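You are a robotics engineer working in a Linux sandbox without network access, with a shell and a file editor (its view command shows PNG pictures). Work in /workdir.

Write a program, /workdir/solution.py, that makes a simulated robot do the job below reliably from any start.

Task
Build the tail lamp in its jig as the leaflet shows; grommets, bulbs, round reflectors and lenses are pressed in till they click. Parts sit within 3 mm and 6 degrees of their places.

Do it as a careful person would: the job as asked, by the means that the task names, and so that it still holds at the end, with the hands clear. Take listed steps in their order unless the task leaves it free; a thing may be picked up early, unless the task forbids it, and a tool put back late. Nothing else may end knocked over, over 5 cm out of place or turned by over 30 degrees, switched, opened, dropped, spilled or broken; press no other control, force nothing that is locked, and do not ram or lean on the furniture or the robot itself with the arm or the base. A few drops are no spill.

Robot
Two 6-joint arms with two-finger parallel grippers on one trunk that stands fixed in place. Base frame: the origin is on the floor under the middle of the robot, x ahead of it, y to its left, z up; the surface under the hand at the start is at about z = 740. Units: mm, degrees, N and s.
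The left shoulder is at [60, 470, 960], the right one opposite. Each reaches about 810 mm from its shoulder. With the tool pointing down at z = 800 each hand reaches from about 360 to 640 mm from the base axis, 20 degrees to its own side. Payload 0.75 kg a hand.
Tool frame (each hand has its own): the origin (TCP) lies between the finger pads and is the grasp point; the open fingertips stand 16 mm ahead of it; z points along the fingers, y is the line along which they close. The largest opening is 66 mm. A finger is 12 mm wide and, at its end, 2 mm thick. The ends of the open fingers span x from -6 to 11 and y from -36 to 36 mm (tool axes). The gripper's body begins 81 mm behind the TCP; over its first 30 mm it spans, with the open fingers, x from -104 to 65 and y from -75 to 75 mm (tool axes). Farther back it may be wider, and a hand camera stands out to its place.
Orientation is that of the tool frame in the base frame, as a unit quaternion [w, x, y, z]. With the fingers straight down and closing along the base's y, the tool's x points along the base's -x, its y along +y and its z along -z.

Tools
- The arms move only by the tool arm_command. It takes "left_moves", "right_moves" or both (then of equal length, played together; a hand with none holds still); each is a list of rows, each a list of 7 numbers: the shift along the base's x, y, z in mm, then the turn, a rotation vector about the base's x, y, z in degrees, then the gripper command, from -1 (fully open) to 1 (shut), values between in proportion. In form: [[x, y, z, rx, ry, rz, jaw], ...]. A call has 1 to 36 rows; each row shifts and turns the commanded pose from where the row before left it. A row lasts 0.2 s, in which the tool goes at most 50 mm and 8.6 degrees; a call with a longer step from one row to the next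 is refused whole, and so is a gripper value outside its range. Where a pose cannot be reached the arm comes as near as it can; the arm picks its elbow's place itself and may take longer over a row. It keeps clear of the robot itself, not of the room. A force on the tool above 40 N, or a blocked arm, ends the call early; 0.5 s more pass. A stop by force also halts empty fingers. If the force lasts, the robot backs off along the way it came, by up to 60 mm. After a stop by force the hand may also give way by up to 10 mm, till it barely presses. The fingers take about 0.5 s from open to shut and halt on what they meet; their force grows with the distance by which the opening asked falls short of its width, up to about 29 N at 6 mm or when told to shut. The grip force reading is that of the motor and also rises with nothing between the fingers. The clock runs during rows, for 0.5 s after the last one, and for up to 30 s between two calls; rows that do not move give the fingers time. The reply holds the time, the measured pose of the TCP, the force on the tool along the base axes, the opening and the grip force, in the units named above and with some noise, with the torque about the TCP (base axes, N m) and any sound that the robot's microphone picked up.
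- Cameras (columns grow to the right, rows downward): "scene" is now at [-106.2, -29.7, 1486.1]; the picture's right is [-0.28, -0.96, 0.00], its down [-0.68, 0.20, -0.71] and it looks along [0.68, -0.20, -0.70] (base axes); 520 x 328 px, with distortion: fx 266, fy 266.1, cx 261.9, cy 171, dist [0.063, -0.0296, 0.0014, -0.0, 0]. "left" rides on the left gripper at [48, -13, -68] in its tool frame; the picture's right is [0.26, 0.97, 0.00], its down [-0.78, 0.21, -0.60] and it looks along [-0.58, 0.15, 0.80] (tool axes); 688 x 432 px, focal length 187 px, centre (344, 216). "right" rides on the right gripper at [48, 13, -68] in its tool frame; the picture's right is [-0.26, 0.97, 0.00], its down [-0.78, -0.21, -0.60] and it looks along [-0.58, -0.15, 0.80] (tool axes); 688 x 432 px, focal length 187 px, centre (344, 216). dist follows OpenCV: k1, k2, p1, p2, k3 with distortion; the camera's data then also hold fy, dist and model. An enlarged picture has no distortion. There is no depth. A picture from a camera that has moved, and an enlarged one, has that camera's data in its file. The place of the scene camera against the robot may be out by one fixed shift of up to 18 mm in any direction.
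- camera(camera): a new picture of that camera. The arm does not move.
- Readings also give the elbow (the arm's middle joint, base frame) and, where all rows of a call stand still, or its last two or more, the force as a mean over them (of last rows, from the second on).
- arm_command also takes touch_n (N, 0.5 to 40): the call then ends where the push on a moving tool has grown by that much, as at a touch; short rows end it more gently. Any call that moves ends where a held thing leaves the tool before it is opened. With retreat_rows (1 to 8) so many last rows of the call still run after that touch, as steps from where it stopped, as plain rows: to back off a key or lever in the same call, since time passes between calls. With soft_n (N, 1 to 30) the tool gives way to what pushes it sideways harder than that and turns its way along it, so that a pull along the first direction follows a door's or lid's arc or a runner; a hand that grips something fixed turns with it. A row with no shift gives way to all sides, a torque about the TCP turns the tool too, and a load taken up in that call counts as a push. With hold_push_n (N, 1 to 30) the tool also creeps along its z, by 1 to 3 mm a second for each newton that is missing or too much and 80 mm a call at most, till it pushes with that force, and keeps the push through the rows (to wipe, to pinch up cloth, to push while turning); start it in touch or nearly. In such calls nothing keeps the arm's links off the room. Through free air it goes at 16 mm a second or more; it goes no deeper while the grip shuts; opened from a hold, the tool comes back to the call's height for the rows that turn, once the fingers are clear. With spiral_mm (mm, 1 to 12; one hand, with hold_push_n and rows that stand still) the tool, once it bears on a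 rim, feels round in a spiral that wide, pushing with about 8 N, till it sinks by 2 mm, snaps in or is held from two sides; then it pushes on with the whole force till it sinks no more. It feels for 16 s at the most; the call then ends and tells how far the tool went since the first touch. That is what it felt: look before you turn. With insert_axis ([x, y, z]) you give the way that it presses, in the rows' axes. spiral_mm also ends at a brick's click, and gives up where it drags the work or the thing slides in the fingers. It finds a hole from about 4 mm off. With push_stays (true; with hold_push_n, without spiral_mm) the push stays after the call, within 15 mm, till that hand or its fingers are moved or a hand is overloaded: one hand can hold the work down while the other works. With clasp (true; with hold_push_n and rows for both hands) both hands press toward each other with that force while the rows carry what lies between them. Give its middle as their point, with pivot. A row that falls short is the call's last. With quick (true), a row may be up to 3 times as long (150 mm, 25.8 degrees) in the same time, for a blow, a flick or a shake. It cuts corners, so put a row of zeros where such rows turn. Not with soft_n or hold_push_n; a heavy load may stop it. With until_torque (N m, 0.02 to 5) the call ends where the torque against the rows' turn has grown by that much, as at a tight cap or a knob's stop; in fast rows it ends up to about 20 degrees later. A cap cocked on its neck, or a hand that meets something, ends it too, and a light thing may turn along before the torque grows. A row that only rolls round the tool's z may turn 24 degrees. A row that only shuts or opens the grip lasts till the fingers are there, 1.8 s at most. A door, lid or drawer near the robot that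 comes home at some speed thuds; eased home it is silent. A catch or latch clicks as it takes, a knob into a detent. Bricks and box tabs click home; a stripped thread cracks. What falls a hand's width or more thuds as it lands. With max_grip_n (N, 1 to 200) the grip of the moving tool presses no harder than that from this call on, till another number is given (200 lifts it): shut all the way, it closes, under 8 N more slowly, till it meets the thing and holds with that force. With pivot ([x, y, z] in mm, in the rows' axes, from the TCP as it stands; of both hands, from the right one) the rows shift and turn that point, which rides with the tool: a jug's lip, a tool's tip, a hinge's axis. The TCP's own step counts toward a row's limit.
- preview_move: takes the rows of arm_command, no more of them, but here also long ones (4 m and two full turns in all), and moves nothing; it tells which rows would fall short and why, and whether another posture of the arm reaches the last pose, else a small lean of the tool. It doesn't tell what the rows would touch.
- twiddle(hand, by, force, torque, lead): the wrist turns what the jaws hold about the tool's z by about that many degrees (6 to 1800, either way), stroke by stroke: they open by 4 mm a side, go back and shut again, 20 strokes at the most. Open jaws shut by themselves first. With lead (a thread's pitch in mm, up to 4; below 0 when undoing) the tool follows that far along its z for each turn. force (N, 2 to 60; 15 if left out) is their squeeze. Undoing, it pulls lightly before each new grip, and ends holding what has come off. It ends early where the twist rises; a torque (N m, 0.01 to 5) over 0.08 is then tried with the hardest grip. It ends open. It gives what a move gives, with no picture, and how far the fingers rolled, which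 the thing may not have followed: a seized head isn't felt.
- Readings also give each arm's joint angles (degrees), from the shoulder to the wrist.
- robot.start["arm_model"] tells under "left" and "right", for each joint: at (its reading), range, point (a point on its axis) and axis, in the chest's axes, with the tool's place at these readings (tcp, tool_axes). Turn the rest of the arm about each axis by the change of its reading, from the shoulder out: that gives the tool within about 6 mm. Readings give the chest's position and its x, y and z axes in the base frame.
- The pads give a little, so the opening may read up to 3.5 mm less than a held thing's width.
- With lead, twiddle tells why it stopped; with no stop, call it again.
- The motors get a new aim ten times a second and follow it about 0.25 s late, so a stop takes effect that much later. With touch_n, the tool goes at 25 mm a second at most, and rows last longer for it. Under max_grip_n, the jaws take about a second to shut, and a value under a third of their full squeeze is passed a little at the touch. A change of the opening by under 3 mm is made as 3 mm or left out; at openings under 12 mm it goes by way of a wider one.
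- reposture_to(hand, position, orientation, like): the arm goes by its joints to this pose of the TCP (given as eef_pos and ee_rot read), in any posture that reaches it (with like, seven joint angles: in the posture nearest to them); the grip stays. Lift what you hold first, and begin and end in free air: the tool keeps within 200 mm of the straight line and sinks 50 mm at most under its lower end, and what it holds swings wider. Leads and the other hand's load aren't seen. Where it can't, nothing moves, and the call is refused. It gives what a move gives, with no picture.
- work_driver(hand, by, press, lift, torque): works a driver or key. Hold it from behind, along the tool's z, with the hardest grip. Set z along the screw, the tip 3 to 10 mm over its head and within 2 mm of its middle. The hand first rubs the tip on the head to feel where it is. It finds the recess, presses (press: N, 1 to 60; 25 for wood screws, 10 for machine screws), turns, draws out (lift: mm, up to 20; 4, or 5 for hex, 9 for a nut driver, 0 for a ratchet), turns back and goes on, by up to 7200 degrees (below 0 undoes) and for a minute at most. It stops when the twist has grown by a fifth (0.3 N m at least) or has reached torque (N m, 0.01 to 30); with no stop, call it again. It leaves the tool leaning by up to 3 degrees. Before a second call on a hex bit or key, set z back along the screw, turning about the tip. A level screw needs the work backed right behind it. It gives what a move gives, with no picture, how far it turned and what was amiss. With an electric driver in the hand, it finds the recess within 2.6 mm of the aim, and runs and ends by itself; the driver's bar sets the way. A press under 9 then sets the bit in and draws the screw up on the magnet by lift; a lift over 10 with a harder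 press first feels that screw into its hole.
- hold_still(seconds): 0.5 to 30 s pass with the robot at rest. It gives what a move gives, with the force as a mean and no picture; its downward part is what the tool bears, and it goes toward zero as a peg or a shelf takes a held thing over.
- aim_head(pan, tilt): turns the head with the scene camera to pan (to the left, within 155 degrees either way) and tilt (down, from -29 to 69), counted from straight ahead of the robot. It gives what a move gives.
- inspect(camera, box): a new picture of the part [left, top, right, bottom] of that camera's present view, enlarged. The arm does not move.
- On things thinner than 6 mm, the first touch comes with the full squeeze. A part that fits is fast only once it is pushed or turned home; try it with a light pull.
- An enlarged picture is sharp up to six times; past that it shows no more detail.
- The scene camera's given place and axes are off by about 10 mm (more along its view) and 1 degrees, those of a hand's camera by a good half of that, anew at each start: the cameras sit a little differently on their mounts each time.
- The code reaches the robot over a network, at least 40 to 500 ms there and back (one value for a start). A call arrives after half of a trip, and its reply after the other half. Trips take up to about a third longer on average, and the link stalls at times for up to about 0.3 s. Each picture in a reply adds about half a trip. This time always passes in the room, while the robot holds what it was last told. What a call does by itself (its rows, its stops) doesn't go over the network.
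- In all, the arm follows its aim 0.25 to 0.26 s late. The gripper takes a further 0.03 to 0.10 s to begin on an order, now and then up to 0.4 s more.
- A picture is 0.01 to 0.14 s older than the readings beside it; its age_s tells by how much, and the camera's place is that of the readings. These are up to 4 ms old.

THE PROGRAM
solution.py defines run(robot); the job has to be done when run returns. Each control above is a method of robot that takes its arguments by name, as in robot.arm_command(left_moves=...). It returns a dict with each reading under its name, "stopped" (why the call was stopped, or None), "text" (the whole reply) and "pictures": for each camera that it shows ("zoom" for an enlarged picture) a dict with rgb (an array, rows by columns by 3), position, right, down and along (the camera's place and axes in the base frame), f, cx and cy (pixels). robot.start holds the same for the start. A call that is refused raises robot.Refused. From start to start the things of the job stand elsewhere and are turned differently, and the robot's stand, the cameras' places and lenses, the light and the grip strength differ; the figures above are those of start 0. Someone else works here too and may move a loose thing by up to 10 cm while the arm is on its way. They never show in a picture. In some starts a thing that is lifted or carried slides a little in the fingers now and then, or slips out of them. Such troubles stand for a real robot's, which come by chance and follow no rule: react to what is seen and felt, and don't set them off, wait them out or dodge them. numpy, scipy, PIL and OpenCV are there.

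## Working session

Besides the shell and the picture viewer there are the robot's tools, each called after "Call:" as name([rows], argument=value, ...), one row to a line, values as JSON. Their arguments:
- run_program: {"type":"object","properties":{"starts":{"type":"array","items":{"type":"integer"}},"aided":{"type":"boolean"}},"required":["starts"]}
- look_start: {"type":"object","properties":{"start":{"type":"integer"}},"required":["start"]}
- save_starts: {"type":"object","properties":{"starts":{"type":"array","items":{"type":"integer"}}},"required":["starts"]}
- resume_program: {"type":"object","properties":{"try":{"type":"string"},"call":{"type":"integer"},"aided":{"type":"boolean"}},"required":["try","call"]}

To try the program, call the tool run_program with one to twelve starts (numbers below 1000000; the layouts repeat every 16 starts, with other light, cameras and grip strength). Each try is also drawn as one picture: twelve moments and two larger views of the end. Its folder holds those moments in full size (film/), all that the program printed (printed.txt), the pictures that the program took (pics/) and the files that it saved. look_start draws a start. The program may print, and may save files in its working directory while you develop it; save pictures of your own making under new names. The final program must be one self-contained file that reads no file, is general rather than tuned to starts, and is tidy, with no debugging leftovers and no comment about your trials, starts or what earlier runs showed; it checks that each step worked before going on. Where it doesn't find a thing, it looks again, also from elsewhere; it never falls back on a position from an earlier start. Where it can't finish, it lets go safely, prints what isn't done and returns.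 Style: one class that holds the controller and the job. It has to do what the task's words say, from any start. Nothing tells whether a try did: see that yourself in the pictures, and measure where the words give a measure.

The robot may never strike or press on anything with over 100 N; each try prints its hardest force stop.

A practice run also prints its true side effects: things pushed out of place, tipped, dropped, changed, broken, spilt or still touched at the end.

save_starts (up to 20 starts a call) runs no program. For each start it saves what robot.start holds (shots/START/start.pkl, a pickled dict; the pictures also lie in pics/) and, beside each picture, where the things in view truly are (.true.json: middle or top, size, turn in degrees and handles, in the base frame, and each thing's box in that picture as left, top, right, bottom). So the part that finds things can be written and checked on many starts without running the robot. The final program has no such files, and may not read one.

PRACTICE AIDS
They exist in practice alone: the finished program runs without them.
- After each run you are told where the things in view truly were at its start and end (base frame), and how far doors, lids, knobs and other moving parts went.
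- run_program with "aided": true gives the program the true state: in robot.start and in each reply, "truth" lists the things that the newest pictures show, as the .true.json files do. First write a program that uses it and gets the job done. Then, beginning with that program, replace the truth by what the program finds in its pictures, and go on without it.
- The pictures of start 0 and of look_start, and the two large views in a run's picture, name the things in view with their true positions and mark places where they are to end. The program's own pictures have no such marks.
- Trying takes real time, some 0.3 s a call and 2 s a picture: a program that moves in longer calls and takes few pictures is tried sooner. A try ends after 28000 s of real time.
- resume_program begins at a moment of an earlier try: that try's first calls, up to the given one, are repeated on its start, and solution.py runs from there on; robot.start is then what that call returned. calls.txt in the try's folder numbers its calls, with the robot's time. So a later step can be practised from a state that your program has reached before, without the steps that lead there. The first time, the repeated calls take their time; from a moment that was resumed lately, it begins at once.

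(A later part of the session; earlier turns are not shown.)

```bash
cd /workdir && wc -l src/*.py dev/*.py
```

```text
   132 src/a_geo.py
   209 src/b_shapes.py
   269 src/c_vis.py
   387 src/d_class.py
   108 src/e_move.py
   142 src/f_plan.py
   377 src/g_job.py
    31 dev/base.py
    13 dev/c1.py
    18 dev/c10.py
    20 dev/c2.py
    16 dev/c3.py
    25 dev/c4.py
    13 dev/c5.py
    16 dev/c6.py
    31 dev/c7.py
    29 dev/c8.py
    26 dev/c9.py
     9 dev/calls.py
    13 dev/e1.py
    24 dev/e2.py
    16 dev/e3.py
    22 dev/e4.py
    18 dev/e5.py
    13 dev/ed.py
    40 dev/fitlib.py
     2 dev/full.py
    91 dev/harness.py
    65 dev/kin.py
    12 dev/lg.py
    70 dev/lib.py
    22 dev/replay.py
     5 dev/t1.py
    40 dev/t10.py
     6 dev/t11.py
     6 dev/t12.py
    34 dev/t13.py
    12 dev/t14.py
    11 dev/t15.py
    13 dev/t16.py
    14 dev/t2.py
    22 dev/t3.py
    17 dev/t4.py
    16 dev/t5.py
    20 dev/t6.py
     7 dev/t7.py
    14 dev/t8.py
    11 dev/t9.py
   192 dev/vis.py
    17 dev/x1.py
     7 dev/x2.py
    27 dev/x3.py
     4 dev/x4.py
    11 dev/x5.py
  2785 total
```

```bash
cd /workdir && cat src/a_geo.py src/b_shapes.py
```

```text
"""Builds the tail lamp in its jig.

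Things are found by colour in the head camera's view and located by fitting their outlines. One Kalman filter
holds their poses together with the errors of the arms and cameras. A planner picks the hand, the grasp and any
regrasp; every grasp and every fit is checked by feel and by sight. Units are mm, degrees, N and s.
"""
from contextlib import suppress
from types import SimpleNamespace as Record

import cv2
import numpy as np
from numpy.linalg import inv, norm
from scipy.spatial.transform import Rotation

# ---------------------------------------------------------------- geometry


def rot(vector):
    return cv2.Rodrigues(np.radians(np.asarray(vector, float)))[0]


def rotvec(R):
    return Rotation.from_matrix(R[..., :3, :3]).as_rotvec(degrees=True)


def pose(position=(0, 0, 0), R=np.eye(3)):
    T = np.eye(4)
    T[:3, :3], T[:3, 3] = R, position
    return T


def shift(x=0, y=0, z=0):
    return pose((x, y, z))


def turn(x=0, y=0, z=0):
    return pose(R=rot((x, y, z)))


def unit(v):
    return v / np.maximum(norm(v, axis=-1, keepdims=True), 1e-9)


def apply(T, points):
    return np.asarray(points, float) @ T[:3, :3].T + T[:3, 3]


def nudge(T, step):
    return T @ pose(step[:3], rot(step[3:]))


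def gap(A, B):
    """The step that nudges pose A onto pose B."""
    D = inv(A) @ B
    return np.r_[D[:3, 3], rotvec(D)]


def adjoint(T):
    """Turns a small step in the axes of T into the same step in the outer axes."""
    A = np.zeros((6, 6))
    A[:3, :3] = A[3:, 3:] = T[:3, :3]
    A[:3, 3:] = np.radians(np.cross(T[:3, 3], T[:3, :3].T).T)
    return A


def lean(T):
    return np.degrees(np.arccos(np.clip(T[..., 2, 2], -1, 1)))


def bearing(v):
    return np.degrees(np.arctan2(v[..., 1], v[..., 0]))


# ---------------------------------------------------------------- the robot

HANDS = 'left', 'right'
SHOULDER = {'left': np.array([60, 470, 960.]), 'right': np.array([60, -470, 960.])}
MOUNT = {'left': pose([48, -13, -68], rot([-31.16, -23.92, 72.4])),
         'right': pose([48, 13, -68], rot([-25.7, -33.45, 100.85]))}
JOINT_AXES = 2, 1, 1, 2, 1, 2
LINKS = (0, 0, 0), (60, 0, 300), (0, 0, 300), (0, 0, 0), (0, 0, 0), (0, 0, 199.8)
STIFFNESS = np.array([0.75, 4.63, 3.96, 0.18, 0.65, 0.18])  # N m per degree
PINCH = np.array([4, 0, 12.])  # where the finger pads bear, in the tool frame
BENCH = 740
UP = np.array([0, 0, 1.])


def chain(hand, joints):
    """The tool pose, and the step of the tool (in its own axes) for one degree of each joint."""
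    T, screws = pose(SHOULDER[hand]), []
    for axis, angle, link in zip(JOINT_AXES, joints, LINKS):
        screws.append(adjoint(T)[:, 3 + axis])
        T = T @ turn(*np.eye(3)[axis] * angle) @ pose(link)
    return T, adjoint(inv(T)) @ np.transpose(screws)


def forward(hand, joints):
    T = pose(SHOULDER[hand])
    for axis, angle, link in zip(JOINT_AXES, joints, LINKS):
        T = T @ turn(*np.eye(3)[axis] * angle) @ pose(link)
    return T


def inverse(hand, T):
    """Joint angles for one or many tool poses; out of reach the elbow comes out straight."""
    wrist = T[..., :3, 3] - LINKS[5][2] * T[..., :3, 2] - SHOULDER[hand]
    upper, fore, span = norm(LINKS[1]), LINKS[2][2], norm(wrist, axis=-1)
    crook = np.arctan2(LINKS[1][0], LINKS[1][2])
    waist = np.arctan2(wrist[..., 1], wrist[..., 0])
    elbow = np.arccos(np.clip((span ** 2 - upper ** 2 - fore ** 2) / (2 * upper * fore), -1, 1)) + crook
    shoulder = (np.arccos(wrist[..., 2] / span) - crook
                - np.arccos(np.clip((span ** 2 + upper ** 2 - fore ** 2) / (2 * upper * span), -1, 1)))
    M = Rotation.from_euler('ZY', np.stack([waist, shoulder + elbow], -1)).inv().as_matrix() @ T[..., :3, :3]
    return np.degrees(np.stack([waist, shoulder, elbow, np.arctan2(M[..., 1, 2], M[..., 0, 2]),
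                                np.arccos(M[..., 2, 2].clip(-1, 1)), np.arctan2(M[..., 2, 1], -M[..., 2, 0])], -1))


def strain(hand, T):
    """How awkward tool poses are for an arm: about 0 when easy, infinite when out of its range."""
    q = inverse(hand, T)
    room = np.minimum(q - [-120, -60, 29, -115, 14, -165], [120, 67, 150, 115, 118, 165] - q)
    cost = (np.maximum(1 - room / [1, 3, 30, 70, 20, 30], 0) ** 2).sum(-1)
    return np.where((room > 0).all(-1), cost, np.inf)


def torques(hand, joints, force, point=PINCH):
    """Joint torques (N m) that put a force (base axes) on a point of the tool."""
    T, J = chain(hand, joints)
    f = np.asarray(force, float) @ T[:3, :3]
    return (np.degrees(f @ J[:3]) + np.cross(point, f) @ J[3:]) / 1000


# ---------------------------------------------------------------- shapes


def loft(colour, rings):
    """A solid skinned over rings of points."""
    V = np.asarray(rings, float)
    W = np.roll(V, -1, 1)
    quads = np.stack([V[:-1], W[:-1], W[1:], V[1:]], 2).reshape(-1, 4, 3)
    areas = np.cross(quads[:, 2] - quads[:, 0], quads[:, 3] - quads[:, 1]) / 2
    normals = unit(areas)
    face = np.arange(len(quads)).reshape(len(V) - 1, -1)
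    first = 0 if np.allclose(V[0], V[-1]) else 1
    ends = np.concatenate([np.stack([V, W], 2)[first:-1].reshape(-1, 2, 3),
                           np.stack([V[:-1], V[1:]], 2).reshape(-1, 2, 3)])
    sides = np.concatenate([np.stack([face, np.roll(face, 1, 0)], 2)[first:].reshape(-1, 2),
                            np.stack([face, np.roll(face, 1, 1)], 2).reshape(-1, 2)])
    centre = (V.min((0, 1)) + V.max((0, 1))) / 2
    return Record(colour=colour, points=V.reshape(-1, 3), quads=quads, areas=areas, normals=normals, ends=ends,
                  sides=sides, sharp=(normals[sides[:, 0]] * normals[sides[:, 1]]).sum(1) < 0.8,
                  centre=centre, radius=norm(V - centre, axis=2).max())


def lathe(colour, profile, x=0, y=0, facets=32):
    a = np.arange(facets) * 2 * np.pi / facets
    circle = np.c_[np.cos(a), np.sin(a), 0 * a] * (1 + 3.3 / facets ** 2)
    return loft(colour, [circle * r + (x, y, z) for r, z in profile])


def tube(colour, inner, outer, low, high, x=0, y=0):
    return lathe(colour, [(inner, low), (outer, low), (outer, high), (inner, high), (inner, low)], x, y, 24)


def plate(colour, outline, low, high):
    edge = np.asarray(outline, float)
    hub = edge * 0 + edge.mean(0)
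    return loft(colour, [np.c_[ring, np.full(len(edge), z)]
                         for ring, z in ((hub, low), (edge, low), (edge, high), (hub, high))])


def block(colour, a, b, low, high, x=0, y=0):
    return plate(colour, [(x + a, y + b), (x - a, y + b), (x - a, y - b), (x + a, y - b)], low, high)


def rounded(colour, profile, x=0):
    """A solid of rounded rectangles, each given as half length, half width, corner radius and height."""
    a = np.radians([k * 90 + t for k in range(4) for t in (0, 30, 60, 90)])
    sx, sy = np.repeat([1, -1, -1, 1], 4), np.repeat([1, 1, -1, -1], 4)
    return loft(colour, [np.c_[x + sx * (long - r) + r * np.cos(a), sy * (wide - r) + r * np.sin(a), np.full(16, z)]
                         for long, wide, r, z in profile])


def finger_shape(opening):
    rings = np.array([[(27, 24, -62), (-29, 24, -62), (-29, 7.7, -62), (27, 7.7, -62)],
                      [(18.04, 21.94, -30), (-17.4, 21.94, -30), (-17.4, 4.51, -30), (18.04, 4.51, -30)],
                      [(8.93, 1.66, 16), (-1.03, 1.66, 15.6), (-1.03, -0.07, 15.6), (8.93, -0.07, 16)],
                      [(4, 0.8, 15.8)] * 4]) + (0, opening / 2, 0)
    return [loft('dark', (rings[rows] * (1, side, 1))[:, ::side])
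            for rows in (slice(1, 4), slice(0, 2)) for side in (1, -1)]


def jig_shape():
    pin = [(0, 8), (4, 8), (4, 24.5), (1.5, 31.5), (0, 31.5)]
    return ([block('brown', 137.3, 80.6, 0, 8, 0, -11), block('white', 118, 26, 8, 20, 0, 4),
             block('white', 50, 16, 8, 20, 0, -60)]
            + [tube('white', 9, 14, 8, 20, x, 48) for x in (-92, 0, 92)]
            + [lathe(None, pin, side * x, y, 12)
               for side in (-1, 1) for x, y in ((46, 38.5), (128.5, 4.5), (94, -59.6))])


def housing_shape():
    solids = [plate('dark', [(124, 34), (-124, 34), (-124, -30), (-58, -82), (58, -82), (124, -30)], 0, 4)]
    ear = (7.7, 0.4), (14, 0.4), (14, 5.4), (13.5, 6), (8.7, 6), (7.7, 5), (7.7, 0.4)
    solids += [lathe('dark', ear, x, 48, 24) for x in (-92, 0, 92)]
    solids += [tube('dark', 3, 12, 4, 12.2, x, -58) for x in (-30, 30)]
    for x in (-92, -27, 27, 92):
        solids += [tube('dark', 0, 14, 4, 14, x), lathe(None, [(0, 14), (11, 14), (11, 21.2), (10.2, 22), (0, 22)], x),
                   block(None, 8.2, 2.7, 22, 22.01, x)]
    wall = (5.9, 5.7, 4), (0, 3, 4), (0, 3, 23), (3.3, 1, 23), (3.3, 1, 28), (4.3, 1, 30), (5.9, 5.7, 30), (5.9, 5.7, 4)
    return solids + [rounded('dark', [(half - inset, 28.05 - inset, r, z) for inset, r, z in wall], x)
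                     for x, half in ((-92, 29.05), (0, 58.05), (92, 29.05))]


def lens_shape(colour, half):
    top = [(half - 2 + 2 * np.cos(a), 26 + 2 * np.cos(a), 2, 33.6 + 2.4 * np.sin(a)) for a in np.radians([0, 30, 60, 90])]
    return [rounded(colour, [(0, 0, 0, 0), (half, 28, 2, 0), *top, (0, 0, 0, 36)])]


def bulb_shape(colour):
    glass = (0, 14), (8.9, 14), (10, 17.7), (10, 34.9), (8, 39.7), (6, 41), (3, 42), (0, 42)
    return [lathe(colour, glass), tube(None, 0, 8.9, 11.7, 14), block(None, 8, 2.1, 0, 11.7)]


def tray_shape():
    return [block('wood', 154.2, 139.6, 0, 9), block('white', 5.3, 60, 9, 9.1, -145.5)]


def bulb_tray_shape():
    solids = tray_shape()
    for y in (-108, -36, 36, 108):
        solids += [tube('wood', 0, 9.6, 9, 12.5, 104, y), tube('dark', 0, 10.8, 9, 21.2, 30, y),
                   block(None, 2.3, 8, 21.2, 21.21, 30, y)]
    for y in (-80, 0, 80):
        solids += [tube('dark', 8, 12, 9, 16, -39, y), tube('dark', 4.5, 8.7, 9, 23, -106.5, y)]
    return solids


def kind(shape, symmetry=1, rests=(0,)):
    """symmetry: the number of like turns about z, 0 for a round thing; rests: the tilts at which it lies still."""
    points = np.concatenate([solid.points for solid in shape])
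    centre = (points.min(0) + points.max(0)) / 2
    return Record(shape=shape, colour=shape[0].colour, symmetry=symmetry, points=points, centre=centre,
                  height=points[:, 2].max(), radius=norm(points - centre, axis=1).max(), rests=np.array(rests))


KINDS = {
    'jig': kind(jig_shape()),
    'bulb tray': kind(bulb_tray_shape()),
    'lens tray': kind(tray_shape() + [tube('dark', 3.5, 8, 9, 20, -112, y) for y in (15, 90.5)]),
    'housing': kind(housing_shape()),
    'grommet': kind([lathe('dark', [(4.45, 0), (6, 0), (7.6, 1.2), (7.6, 8), (11, 8), (11, 14.7), (9.8, 16),
                                    (5.25, 16), (4.45, 15.2), (4.45, 0)])], 0, (0, 65, 90, 180)),
    'collar': kind([lathe('brass', [(3, 0), (3.2, 0), (4.25, 1.1), (4.25, 14), (9, 14), (9, 16), (6.5, 16),
                                    (6.5, 23.2), (6, 24), (3, 24), (3, 0)])], 0, (0, 71, 107, 180)),
    'bowl': kind([lathe('chrome', [(11.4, 0), (14, 0), (14, 7), (18.85, 11), (20.9, 16), (21, 20), (21, 26), (19.4, 26),
                                   (19.4, 16.5), (17.5, 12), (11.4, 5.4), (11.4, 0)], facets=40)], 0, (0, 66, 180)),
    'white bulb': kind(bulb_shape('white'), 2, (0, 90)),
    'amber bulb': kind(bulb_shape('amber'), 2, (0, 90)),
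    'reflector': kind([lathe('red', [(0, 8), (19, 8), (19, 17), (18, 18), (0, 18)], facets=40),
                       lathe('dark', [(0, 0), (1.7, 0), (2.9, 2.5), (2.9, 8), (0, 8)], facets=16)], 0, (0, 25, 90, 180)),
    'red lens': kind(lens_shape('red', 58), 2),
    'amber lens': kind(lens_shape('amber', 29), 2),
}


# The steps of the leaflet after the housing: each part with its place in the housing's frame.
SEATS = ([('grommet', shift(x, 48, -1)) for x in (-92, 0, 92)]
         + [('collar', shift(x, 48, 1)) for x in (-92, 0, 92)]
         + [('bowl', shift(x, 0, 14)) for x in (-92, -27, 27, 92)]
         + [('white bulb', shift(x, 0, 11)) for x in (-27, 27)]
         + [('amber bulb', shift(x, 0, 11)) for x in (-92, 92)]
         + [('reflector', shift(x, -58, 4.2)) for x in (-30, 30)]
         + [('red lens', shift(0, 0, 23))]
         + [('amber lens', shift(x, 0, 23)) for x in (-92, 92)])
NEST = shift(0, 0, 20)  # the housing in the jig's frame
JIG_HOLDS = (-22, 4, 52), (22, 4, 52), (0, -60, 32)  # where its blocks can be gripped, and their widths
FIXTURES = 'jig', 'bulb tray', 'lens tray'


def attitudes(model):
    """The ways in which a thing may lie, in two lists: the usual and the rest."""
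    if model.radius > 40:
        return [[turn(z=a) for a in range(0, 360 // model.symmetry, 10)]]
    spins = range(0, 180, 15) if model.symmetry else [0]
    tilts = (30, 60, 90) if model.symmetry else (25, 47, 68, 90, 108, 145)
    return [[turn(z=a) for a in spins] + [turn(x=180)] * (180 in model.rests),
            [turn(z=a) @ turn(x=tilt) @ turn(z=spin) for tilt in tilts for a in range(0, 360, 20) for spin in spins[::4]]]


def likelihood(model, W):
    """A bonus for standing upright, and a penalty for a tilt at which the thing could not lie by itself."""
    return 0.05 * (lean(W) < 8) - 0.012 * np.clip(abs(lean(W) - model.rests).min() - 5, 0, 15)


# How each part is handled: its width between the fingers, the height down to which they reach, how far above
# its place it meets the lead-in, the hardest push (N) while it is gripped, whether it snaps in, and the
# opening at which the fingertips can press on its top.
HANDLING = {
    'jig': Record(width=52, low=10.5, entry=0, push=0, clicks=False, tips=0),
    'housing': Record(width=56, low=10, entry=11.5, push=10, clicks=False, tips=0),
    'grommet': Record(width=22, low=11, entry=7, push=10, clicks=True, tips=13),
    'collar': Record(width=13, low=17.5, entry=14, push=14, clicks=False, tips=7),
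    'bowl': Record(width=42, low=18.5, entry=8, push=10, clicks=False, tips=0),
    'white bulb': Record(width=20, low=26, entry=11, push=26, clicks=True, tips=4),
    'amber bulb': Record(width=20, low=26, entry=11, push=26, clicks=True, tips=4),
    'reflector': Record(width=38, low=10, entry=8, push=26, clicks=True, tips=13),
    'red lens': Record(width=56, low=20, entry=7, push=26, clicks=True, tips=24),
    'amber lens': Record(width=56, low=20, entry=7, push=26, clicks=True, tips=24),
}


def grasps(name):
    """Tool poses in a part's frame: round its axis, and tilted about the line on which the fingers close."""
    model, low, poses = KINDS[name], HANDLING[name].low, []
    for azimuth in range(0, 360, 180 if model.radius > 40 else 10):
        for tilt in np.arange(-180, 180, 7.5):
            a = np.radians(tilt)
            height = min(low + 4 * max(np.cos(a), 0) + 5 * abs(np.sin(a)), model.height - 1) if abs(tilt) < 70 else low + 3
            poses.append(shift(z=height) @ turn(z=azimuth) @ turn(y=180 - tilt) @ pose(-PINCH))
    return np.array(poses)


def likenesses(model):
    """The turns that leave a thing looking the same."""
    return np.array([turn(z=a) for a in range(0, 360, 360 // (model.symmetry or 36))])


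def hand_points(opening):
    """Points on the fingers, and on the gripper's body and cameras, in the tool frame."""
    fingers = []
    for z in (16, 13, 9, 4, -2, -10, -20, -30, -45, -62):
        left, right, inner, outer = (np.interp(z, [-62, -30, 16], edge) for edge in
                                     ((-29, -17.4, -1), (27, 18, 9), (7.7, 4.5, 0), (24, 22, 1.7)))
        fingers += [(x, side * (opening / 2 + y), z) for x in np.linspace(left, right, 3 if z > 0 else 5)
                    for y in (inner, outer) for side in (-1, 1)]
    body = [np.mgrid[-26:28:5j, -75:75:13j, -81:-80], np.mgrid[-105:-40:6j, -22:22:5j, -96:-95],
            np.mgrid[42:58:2j, -25:25:5j, -65:-64], np.mgrid[67:68, -25:25:5j, -78:-77]]
    return np.array(fingers), np.hstack([part.reshape(3, -1) for part in body]).T
```

```bash
cd /workdir && cat src/c_vis.py
```

```text
# ---------------------------------------------------------------- outlines in pictures
# Poses here are in the camera's frame. `blockers` are (shape, pose) pairs that may hide a thing, and
# `around` gives them for any pose of that thing.


def project(view, points):
    return view.f * points[..., :2] / np.maximum(points[..., 2:], 1) + view.centre


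def hidden(points, blockers):
    """Which of the points lie behind a solid."""
    out, distance = np.zeros(len(points), bool), norm(points, axis=1)
    for shape, T in blockers:
        eye, rays = inv(T)[:3, 3], unit(points) @ T[:3, :3]
        centres = np.array([solid.centre for solid in shape]) - eye
        grazed = (centres ** 2).sum(1) - (rays @ centres.T) ** 2 < [solid.radius ** 2 for solid in shape]
        for k in np.flatnonzero(grazed.any(0)):
            solid, near = shape[k], np.flatnonzero(grazed[:, k] & ~out)
            height = ((solid.quads[:, 0] - eye) * solid.normals).sum(1)
            front = height < 0
            if len(near) and front.any():
                Q = solid.quads[front] - eye
                fans = np.cross(Q, np.roll(Q, -1, 1)).transpose(1, 2, 0)
                i, j = np.nonzero((rays[near] @ fans <= 1e-6).all(0))
                depth = height[front][j] / np.minimum((rays[near[i]] * solid.normals[front][j]).sum(1), -1e-9)
                out[near[i[depth < distance[near[i]] - 0.8]]] = True
    return out


def visible(view, points, blockers):
    """Indices of the points that show in the picture."""
    uv = project(view, points)
    inside = np.flatnonzero((points[:, 2] > 15) & (uv > 3).all(1) & (uv < view.size - 4).all(1))
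    return inside[~hidden(points[inside], blockers)]


def outline(view, shape, T, blockers=(), step=6):
    """Points and directions (in the thing's frame) along its visible edges, and their spacing in pixels."""
    eye, ends = inv(T)[:3, 3], []
    for solid in shape:
        facing = (((eye - solid.quads[:, 0]) * solid.normals).sum(1) > 0)[solid.sides]
        ends.append(solid.ends[(facing[:, 0] != facing[:, 1]) | (facing[:, 0] & solid.sharp)])
    ends = np.concatenate(ends)
    E = apply(T, ends)
    length = norm(unit(E[:, 0]) - unit(E[:, 1]), axis=1) * view.f + 1e-6
    total = np.cumsum(length)
    step = min(step, total[-1] / 200)
    at = np.arange(step / 2, total[-1], step)
    i = np.searchsorted(total, at)
    t, d = 1 - (total[i] - at) / length[i], norm(E[i], axis=2)
    t = t * d[:, 0] / (t * d[:, 0] + (1 - t) * d[:, 1])
    along = ends[i, 1] - ends[i, 0]
    points = ends[i, 0] + t[:, None] * along
    seen = visible(view, apply(T, points), [*blockers, (shape, T)])
    return points[seen], unit(along[seen]), step


def edge_normals(view, T, points, along):
    uv = project(view, apply(T, points))
    tangent = unit(project(view, apply(T, points + 0.1 * along)) - uv)
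    return uv, np.c_[-tangent[:, 1], tangent[:, 0]]


def edge_motion(view, T, points, normals):
    """Pixels that each point moves along its normal for a small step of the thing."""
    C = apply(T, points)
    g = view.f / C[:, 2:] * np.c_[normals, -(normals * C[:, :2]).sum(1) / C[:, 2]] @ T[:3, :3]
    return np.c_[g, np.radians(np.cross(points, g))]


def make_view(camera, rgb, f, cx, cy):
    """A picture with its gradients and, for twelve edge directions, the distance to the nearest such edge."""
    image = cv2.GaussianBlur(np.log(rgb.astype('f4') + 25), (0, 0), 0.9)
    gx, gy = cv2.Sobel(image, -1, 1, 0) / 8, cv2.Sobel(image, -1, 0, 1) / 8
    xx, yy, xy = (gx * gx).sum(2), (gy * gy).sum(2), (gx * gy).sum(2)
    angle, size = 0.5 * np.arctan2(2 * xy, xx - yy), np.sqrt(xx + yy) * 1e4
    edges = cv2.Canny((size * np.cos(angle)).astype('i2'), (size * np.sin(angle)).astype('i2'), 300, 600,
                      L2gradient=True) > 0
    layers = [~(edges & (np.abs(np.cos(angle - k * np.pi / 12)) > 0.96)) for k in range(12)]
    distances = [cv2.distanceTransform(layer.astype('u1'), cv2.DIST_L2, 3).clip(0, 255).round().astype('u1')
                 for layer in layers]
    return Record(camera=camera, rgb=rgb, f=f, centre=np.array([cx, cy]) - 0.5, size=np.array(rgb.shape[1::-1]),
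                  gradients=(gx, gy), distances=np.array(distances))


def nearest_edges(view, uv, normals, reach):
    """For each outline point the offset to the best picture edge along its normal, and how clean that edge is."""
    s = np.arange(-reach - 1, reach + 1.1, 0.5)
    at = (uv[:, None] + s[:, None] * normals[:, None]).astype('f4')
    aside = np.c_[normals[:, 1], -normals[:, 0]].astype('f4')[:, None]
    gx, gy = (sum(cv2.remap(g, at + k * aside, None, cv2.INTER_CUBIC) for k in (-1.5, 0, 1.5)) / 3
              for g in view.gradients)
    a, b = normals[:, 0, None, None], normals[:, 1, None, None]
    across, along = norm(gx * a + gy * b, axis=2), norm(gx * b - gy * a, axis=2)
    middle = across[:, 1:-1]
    clean = np.maximum(middle - 1.5 * along[:, 1:-1], 0)
    good = clean ** 2 / (clean ** 2 + 0.022 ** 2) * (middle >= across[:, :-2]) * (middle > across[:, 2:])
    k = (good * clean ** 0.3 * np.exp(-1.5 * (s[1:-1] / reach) ** 2)).argmax(1)
    i = np.arange(len(k))
    before, peak, after = across[i, k], across[i, k + 1], across[i, k + 2]
    fine = 0.25 * (after - before) / np.maximum(2 * peak - before - after, 1e-6)
    return s[k + 1] + fine.clip(-0.25, 0.25), good[i, k]


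def search(view, shape, T, around, spread, count=5000):
    """The three poses within about `spread` (a covariance's root) of T whose outline lies best on picture edges."""
    points, along, _ = outline(view, shape, T, around(T))
    if len(points) < 8:
        return [T]
    pick = np.linspace(0, len(points) - 1, min(len(points), 110)).astype(int)
    points = points[pick]
    uv, normals = edge_normals(view, T, points, along[pick])
    width, height = view.size
    layer = np.round(bearing(normals) / 15).astype(int) % 12 * height * width
    Ju, Jv = (edge_motion(view, T, points, normals * 0 + axis) @ spread for axis in np.eye(2))
    metric = (Ju.T @ Ju + Jv.T @ Jv) / len(points)
    random = np.random.default_rng(0)
    Z = random.standard_normal((count, 6)) * np.linspace(0, 1.5, count)[:, None] ** 0.3
    for blur, keep in zip(np.geomspace(max(np.sqrt(np.trace(metric)) / 5, 2.5), 1.5, 5), (40, 20, 12, 8, 3)):
        u, v = uv[:, 0] + 0.5 + Z @ Ju.T, uv[:, 1] + 0.5 + Z @ Jv.T
        d = view.distances.ravel()[layer + v.clip(0, height - 1).astype(int) * width + u.clip(0, width - 1).astype(int)]
        Z = Z[np.argsort(0.004 * (Z ** 2).sum(1) - (1 / (1 + (d / blur) ** 2)).mean(1))[:1000]]
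        best = []
        while len(Z) and len(best) < keep:
            best.append(Z[0])
            Z = Z[((Z - Z[0]) @ metric * (Z - Z[0])).sum(1) > (1.5 * blur) ** 2]
        jitter = np.linalg.cholesky(inv(metric / (0.6 * blur) ** 2 + 4 * np.eye(6)))
        Z = np.repeat(best, count // 2 // len(best), 0)
        Z = np.vstack([best, Z + random.standard_normal(Z.shape) @ jitter.T])
    return [nudge(T, spread @ z) for z in best]


def refine(view, model, T, around, spread):
    """Draws an outline onto the picture's edges; gives the pose, the share that matches and the information won."""
    start, prior = T, inv(spread @ spread.T)
    free = np.array([1, 1, 1, 1, 1, model.symmetry > 0])
    for reach in (5, 3.5, 2.5, 2):
        points, along, spacing = outline(view, model.shape, T, around(T))
        if len(points) < 12:
            return Record(T=start, score=0, length=0, information=np.zeros((6, 6)))
        uv, normals = edge_normals(view, T, points, along)
        offset, good = nearest_edges(view, uv, normals, reach)
        J, back, step = edge_motion(view, T, points, normals) * free, gap(T, start), np.zeros(6)
        for scale in reach * np.array([1, 0.6, 0.4, 0.35]):
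            weight = good / (1 + ((offset - J @ step) / scale) ** 2) ** 2 / scale ** 2 / (1 + good.sum() / 15)
            step = np.linalg.solve(J.T * weight @ J + prior, J.T @ (weight * offset) + prior @ back)
        T = nudge(T, step)
    noise = np.hypot(0.45, 0.09 * view.f / apply(T, points)[:, 2])
    weight = good / (1 + ((offset - J @ step) / (1.5 * noise)) ** 4)
    information = J.T * (weight / noise ** 2) @ J / (1 + weight.sum() / 10)
    doubt = np.r_[points.mean(0) - inv(T)[:3, 3], 0, 0, 0] * 0.15 / norm(points.std(0))  # size tells distance poorly
    information -= np.outer(information @ doubt, information @ doubt) / (1 + doubt @ information @ doubt)
    return Record(T=T, score=weight.sum() / (len(weight) + 5), length=len(weight) * spacing, information=information)


def locate(view, model, T, around, spread):
    fits = [refine(view, model, guess, around, spread) for guess in search(view, model.shape, T, around, spread)]
    return max(fits, key=lambda fit: fit.score - 0.003 * (np.linalg.solve(spread, gap(T, fit.T)) ** 2).sum())


def stitch(tiles):
    """Joins enlarged pictures of one camera, evening out their exposure; gives rgb, f, cx and cy."""
    f, (height, width) = tiles[0]['f'], tiles[0]['rgb'].shape[:2]
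    cx, cy = (max(tile[key] for tile in tiles) for key in ('cx', 'cy'))
    size = int(cx - min(tile['cx'] for tile in tiles) + width), int(cy - min(tile['cy'] for tile in tiles) + height)
    total, weight = np.zeros((*size[::-1], 3), 'f4'), np.zeros((*size[::-1], 1), 'f4')
    feather = np.outer(*[np.minimum(np.arange(n), np.arange(n)[::-1]).clip(0.01, 8) for n in (height, width)])
    for tile in tiles:
        k = f / tile['f']
        M = np.array([[k, 0, cx - 0.5 - k * (tile['cx'] - 0.5)], [0, k, cy - 0.5 - k * (tile['cy'] - 0.5)]])
        image = cv2.warpAffine(tile['rgb'].astype('f4'), M, size, flags=cv2.INTER_CUBIC, borderMode=cv2.BORDER_REPLICATE)
        share = cv2.warpAffine(feather.astype('f4'), M, size)[..., None]
        both = ((share > 1) & (weight > 1))[..., 0]
        if both.any():
            image *= np.median(total[both] / weight[both] / np.maximum(image[both], 1), axis=0)
        total += share * image
        weight += share
    return (total / np.maximum(weight, 1e-6)).clip(0, 255).astype('u1'), f, cx, cy


# ---------------------------------------------------------------- colours

BENCH_GREEN = 116, 149, 127
# Lowest and highest log(red / green), log(blue / green) and log(green), each less that of the green bench.
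COLOURS = {
    'bench': ((-0.15, -0.08, -1.2), (0.1, 0.08, 0.4)),
    'wood': ((0.36, -0.21, -0.6), (0.47, -0.07, 0.5)),
    'brown': ((0.62, -0.2, -0.9), (0.84, -0.04, -0.2)),
    'dark': ((0.16, -0.02, -3), (0.4, 0.26, -0.5)),
    'white': ((0.2, 0.02, 0.2), (0.35, 0.2, 2)),
    'chrome': ((0.14, -0.03, -0.5), (0.35, 0.2, 2)),
    'brass': ((0.28, -1, -0.7), (0.52, -0.27, 0.5)),
    'amber': ((0.53, -3, -0.6), (1, -0.26, 0.6)),
    'red': ((0.88, -0.2, -1.5), (3, 0.3, 0.3)),
}


def colour_maps(rgb):
    """For each colour, how well every pixel matches it (0 to 1)."""
    log = np.log(cv2.GaussianBlur(rgb.astype('f4'), (0, 0), 1) + 8)
    green = log[..., 1] - np.maximum(log[..., 0], log[..., 2] - 0.05) > 0.08
    bench = np.median(log[green], 0) if green.mean() > 0.03 else np.log(np.float32(BENCH_GREEN))
    r, g, b = np.moveaxis(log - bench, 2, 0)
    hue = np.dstack([r - g, b - g, g])
    margin = np.float32([0.05, 0.05, 0.12])
    return {name: (1 - np.maximum(low - hue, hue - high) / margin).min(2).clip(0, 1).astype('f2')
            for name, (low, high) in zip(COLOURS, np.float32(list(COLOURS.values())))}


def sample(image, uv):
    u, v = np.moveaxis(np.round(uv).astype(int), -1, 0)
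    return image[v.clip(0, image.shape[0] - 1), u.clip(0, image.shape[1] - 1)]


def skin(view, model, T, blockers):
    """Pixels spread over those visible faces of a thing that have its main colour."""
    solids = [solid for solid in model.shape if solid.colour == model.colour]
    quads = np.concatenate([solid.quads for solid in solids])
    weight = (np.concatenate([solid.areas for solid in solids]) @ inv(T)[:3, 3]).clip(0)
    random = np.random.default_rng(0)
    mix = random.dirichlet([0.5] * 4, 80)[..., None]
    points = apply(T, (quads[random.choice(len(quads), 80, p=weight / weight.sum())] * mix).sum(1))
    return project(view, points[visible(view, points, [*blockers, (model.shape, T)])])


def silhouette(view, things, grow):
    mask = np.zeros(view.size[::-1], 'u1')
    for shape, T in things:
        for solid in shape:
            hull = cv2.convexHull(project(view, apply(T, solid.points)).round().astype('i4'))
            cv2.fillConvexPoly(mask, hull, 1)
            cv2.polylines(mask, [hull], True, 1, 2 * round(grow) + 1)
    return mask


def disc(radius):
    span = np.arange(-int(radius), int(radius) + 1)
    return (np.hypot(span, span[:, None]) <= radius + 0.3).astype('u1')


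def blobs(image, radius, count):
    """Centres of the strongest patches of about that radius."""
    k = max(1, int(radius / 6))
    small = cv2.resize(image.astype('f4'), None, fx=1 / k, fy=1 / k, interpolation=cv2.INTER_AREA)
    inner, outer = (cv2.GaussianBlur(small, (0, 0), s * radius / k) for s in (0.45, 0.9))
    response, centres = inner - 0.9 * outer, []
    for _ in range(count):
        _, peak, _, at = cv2.minMaxLoc(response)
        if peak < 0.08:
            break
        centres.append((np.array(at) + 0.5) * k - 0.5)
        cv2.circle(response, at, int(1.1 * radius / k), 0, -1)
    return centres


def slide(view, model, T, blockers, colour, reach):
    """Shifts a guess across the picture by up to `reach` pixels to where edges and colour match best."""
    points, along, _ = outline(view, model.shape, T, blockers, 30)
    patch = skin(view, model, T, blockers)
    if len(points) < 12 or len(patch) < 8:
        return 0, T
    uv, normals = edge_normals(view, T, points, along)
    grid = np.mgrid[-1:1:15j, -1:1:15j].reshape(2, -1).T[:, None] * reach
    u, v = np.moveaxis((uv + grid + 0.5).clip(0, view.size - 1).astype(int), -1, 0)
    d = view.distances[np.round(bearing(normals) / 15).astype(int) % 12, v, u]
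    score = (1 / (1 + (d / max(2, reach / 7)) ** 2)).mean(1) + 0.5 * sample(colour, patch + grid).mean(1)
    return score.max(), shift(*grid[score.argmax(), 0] * T[2, 3] / view.f) @ T
```

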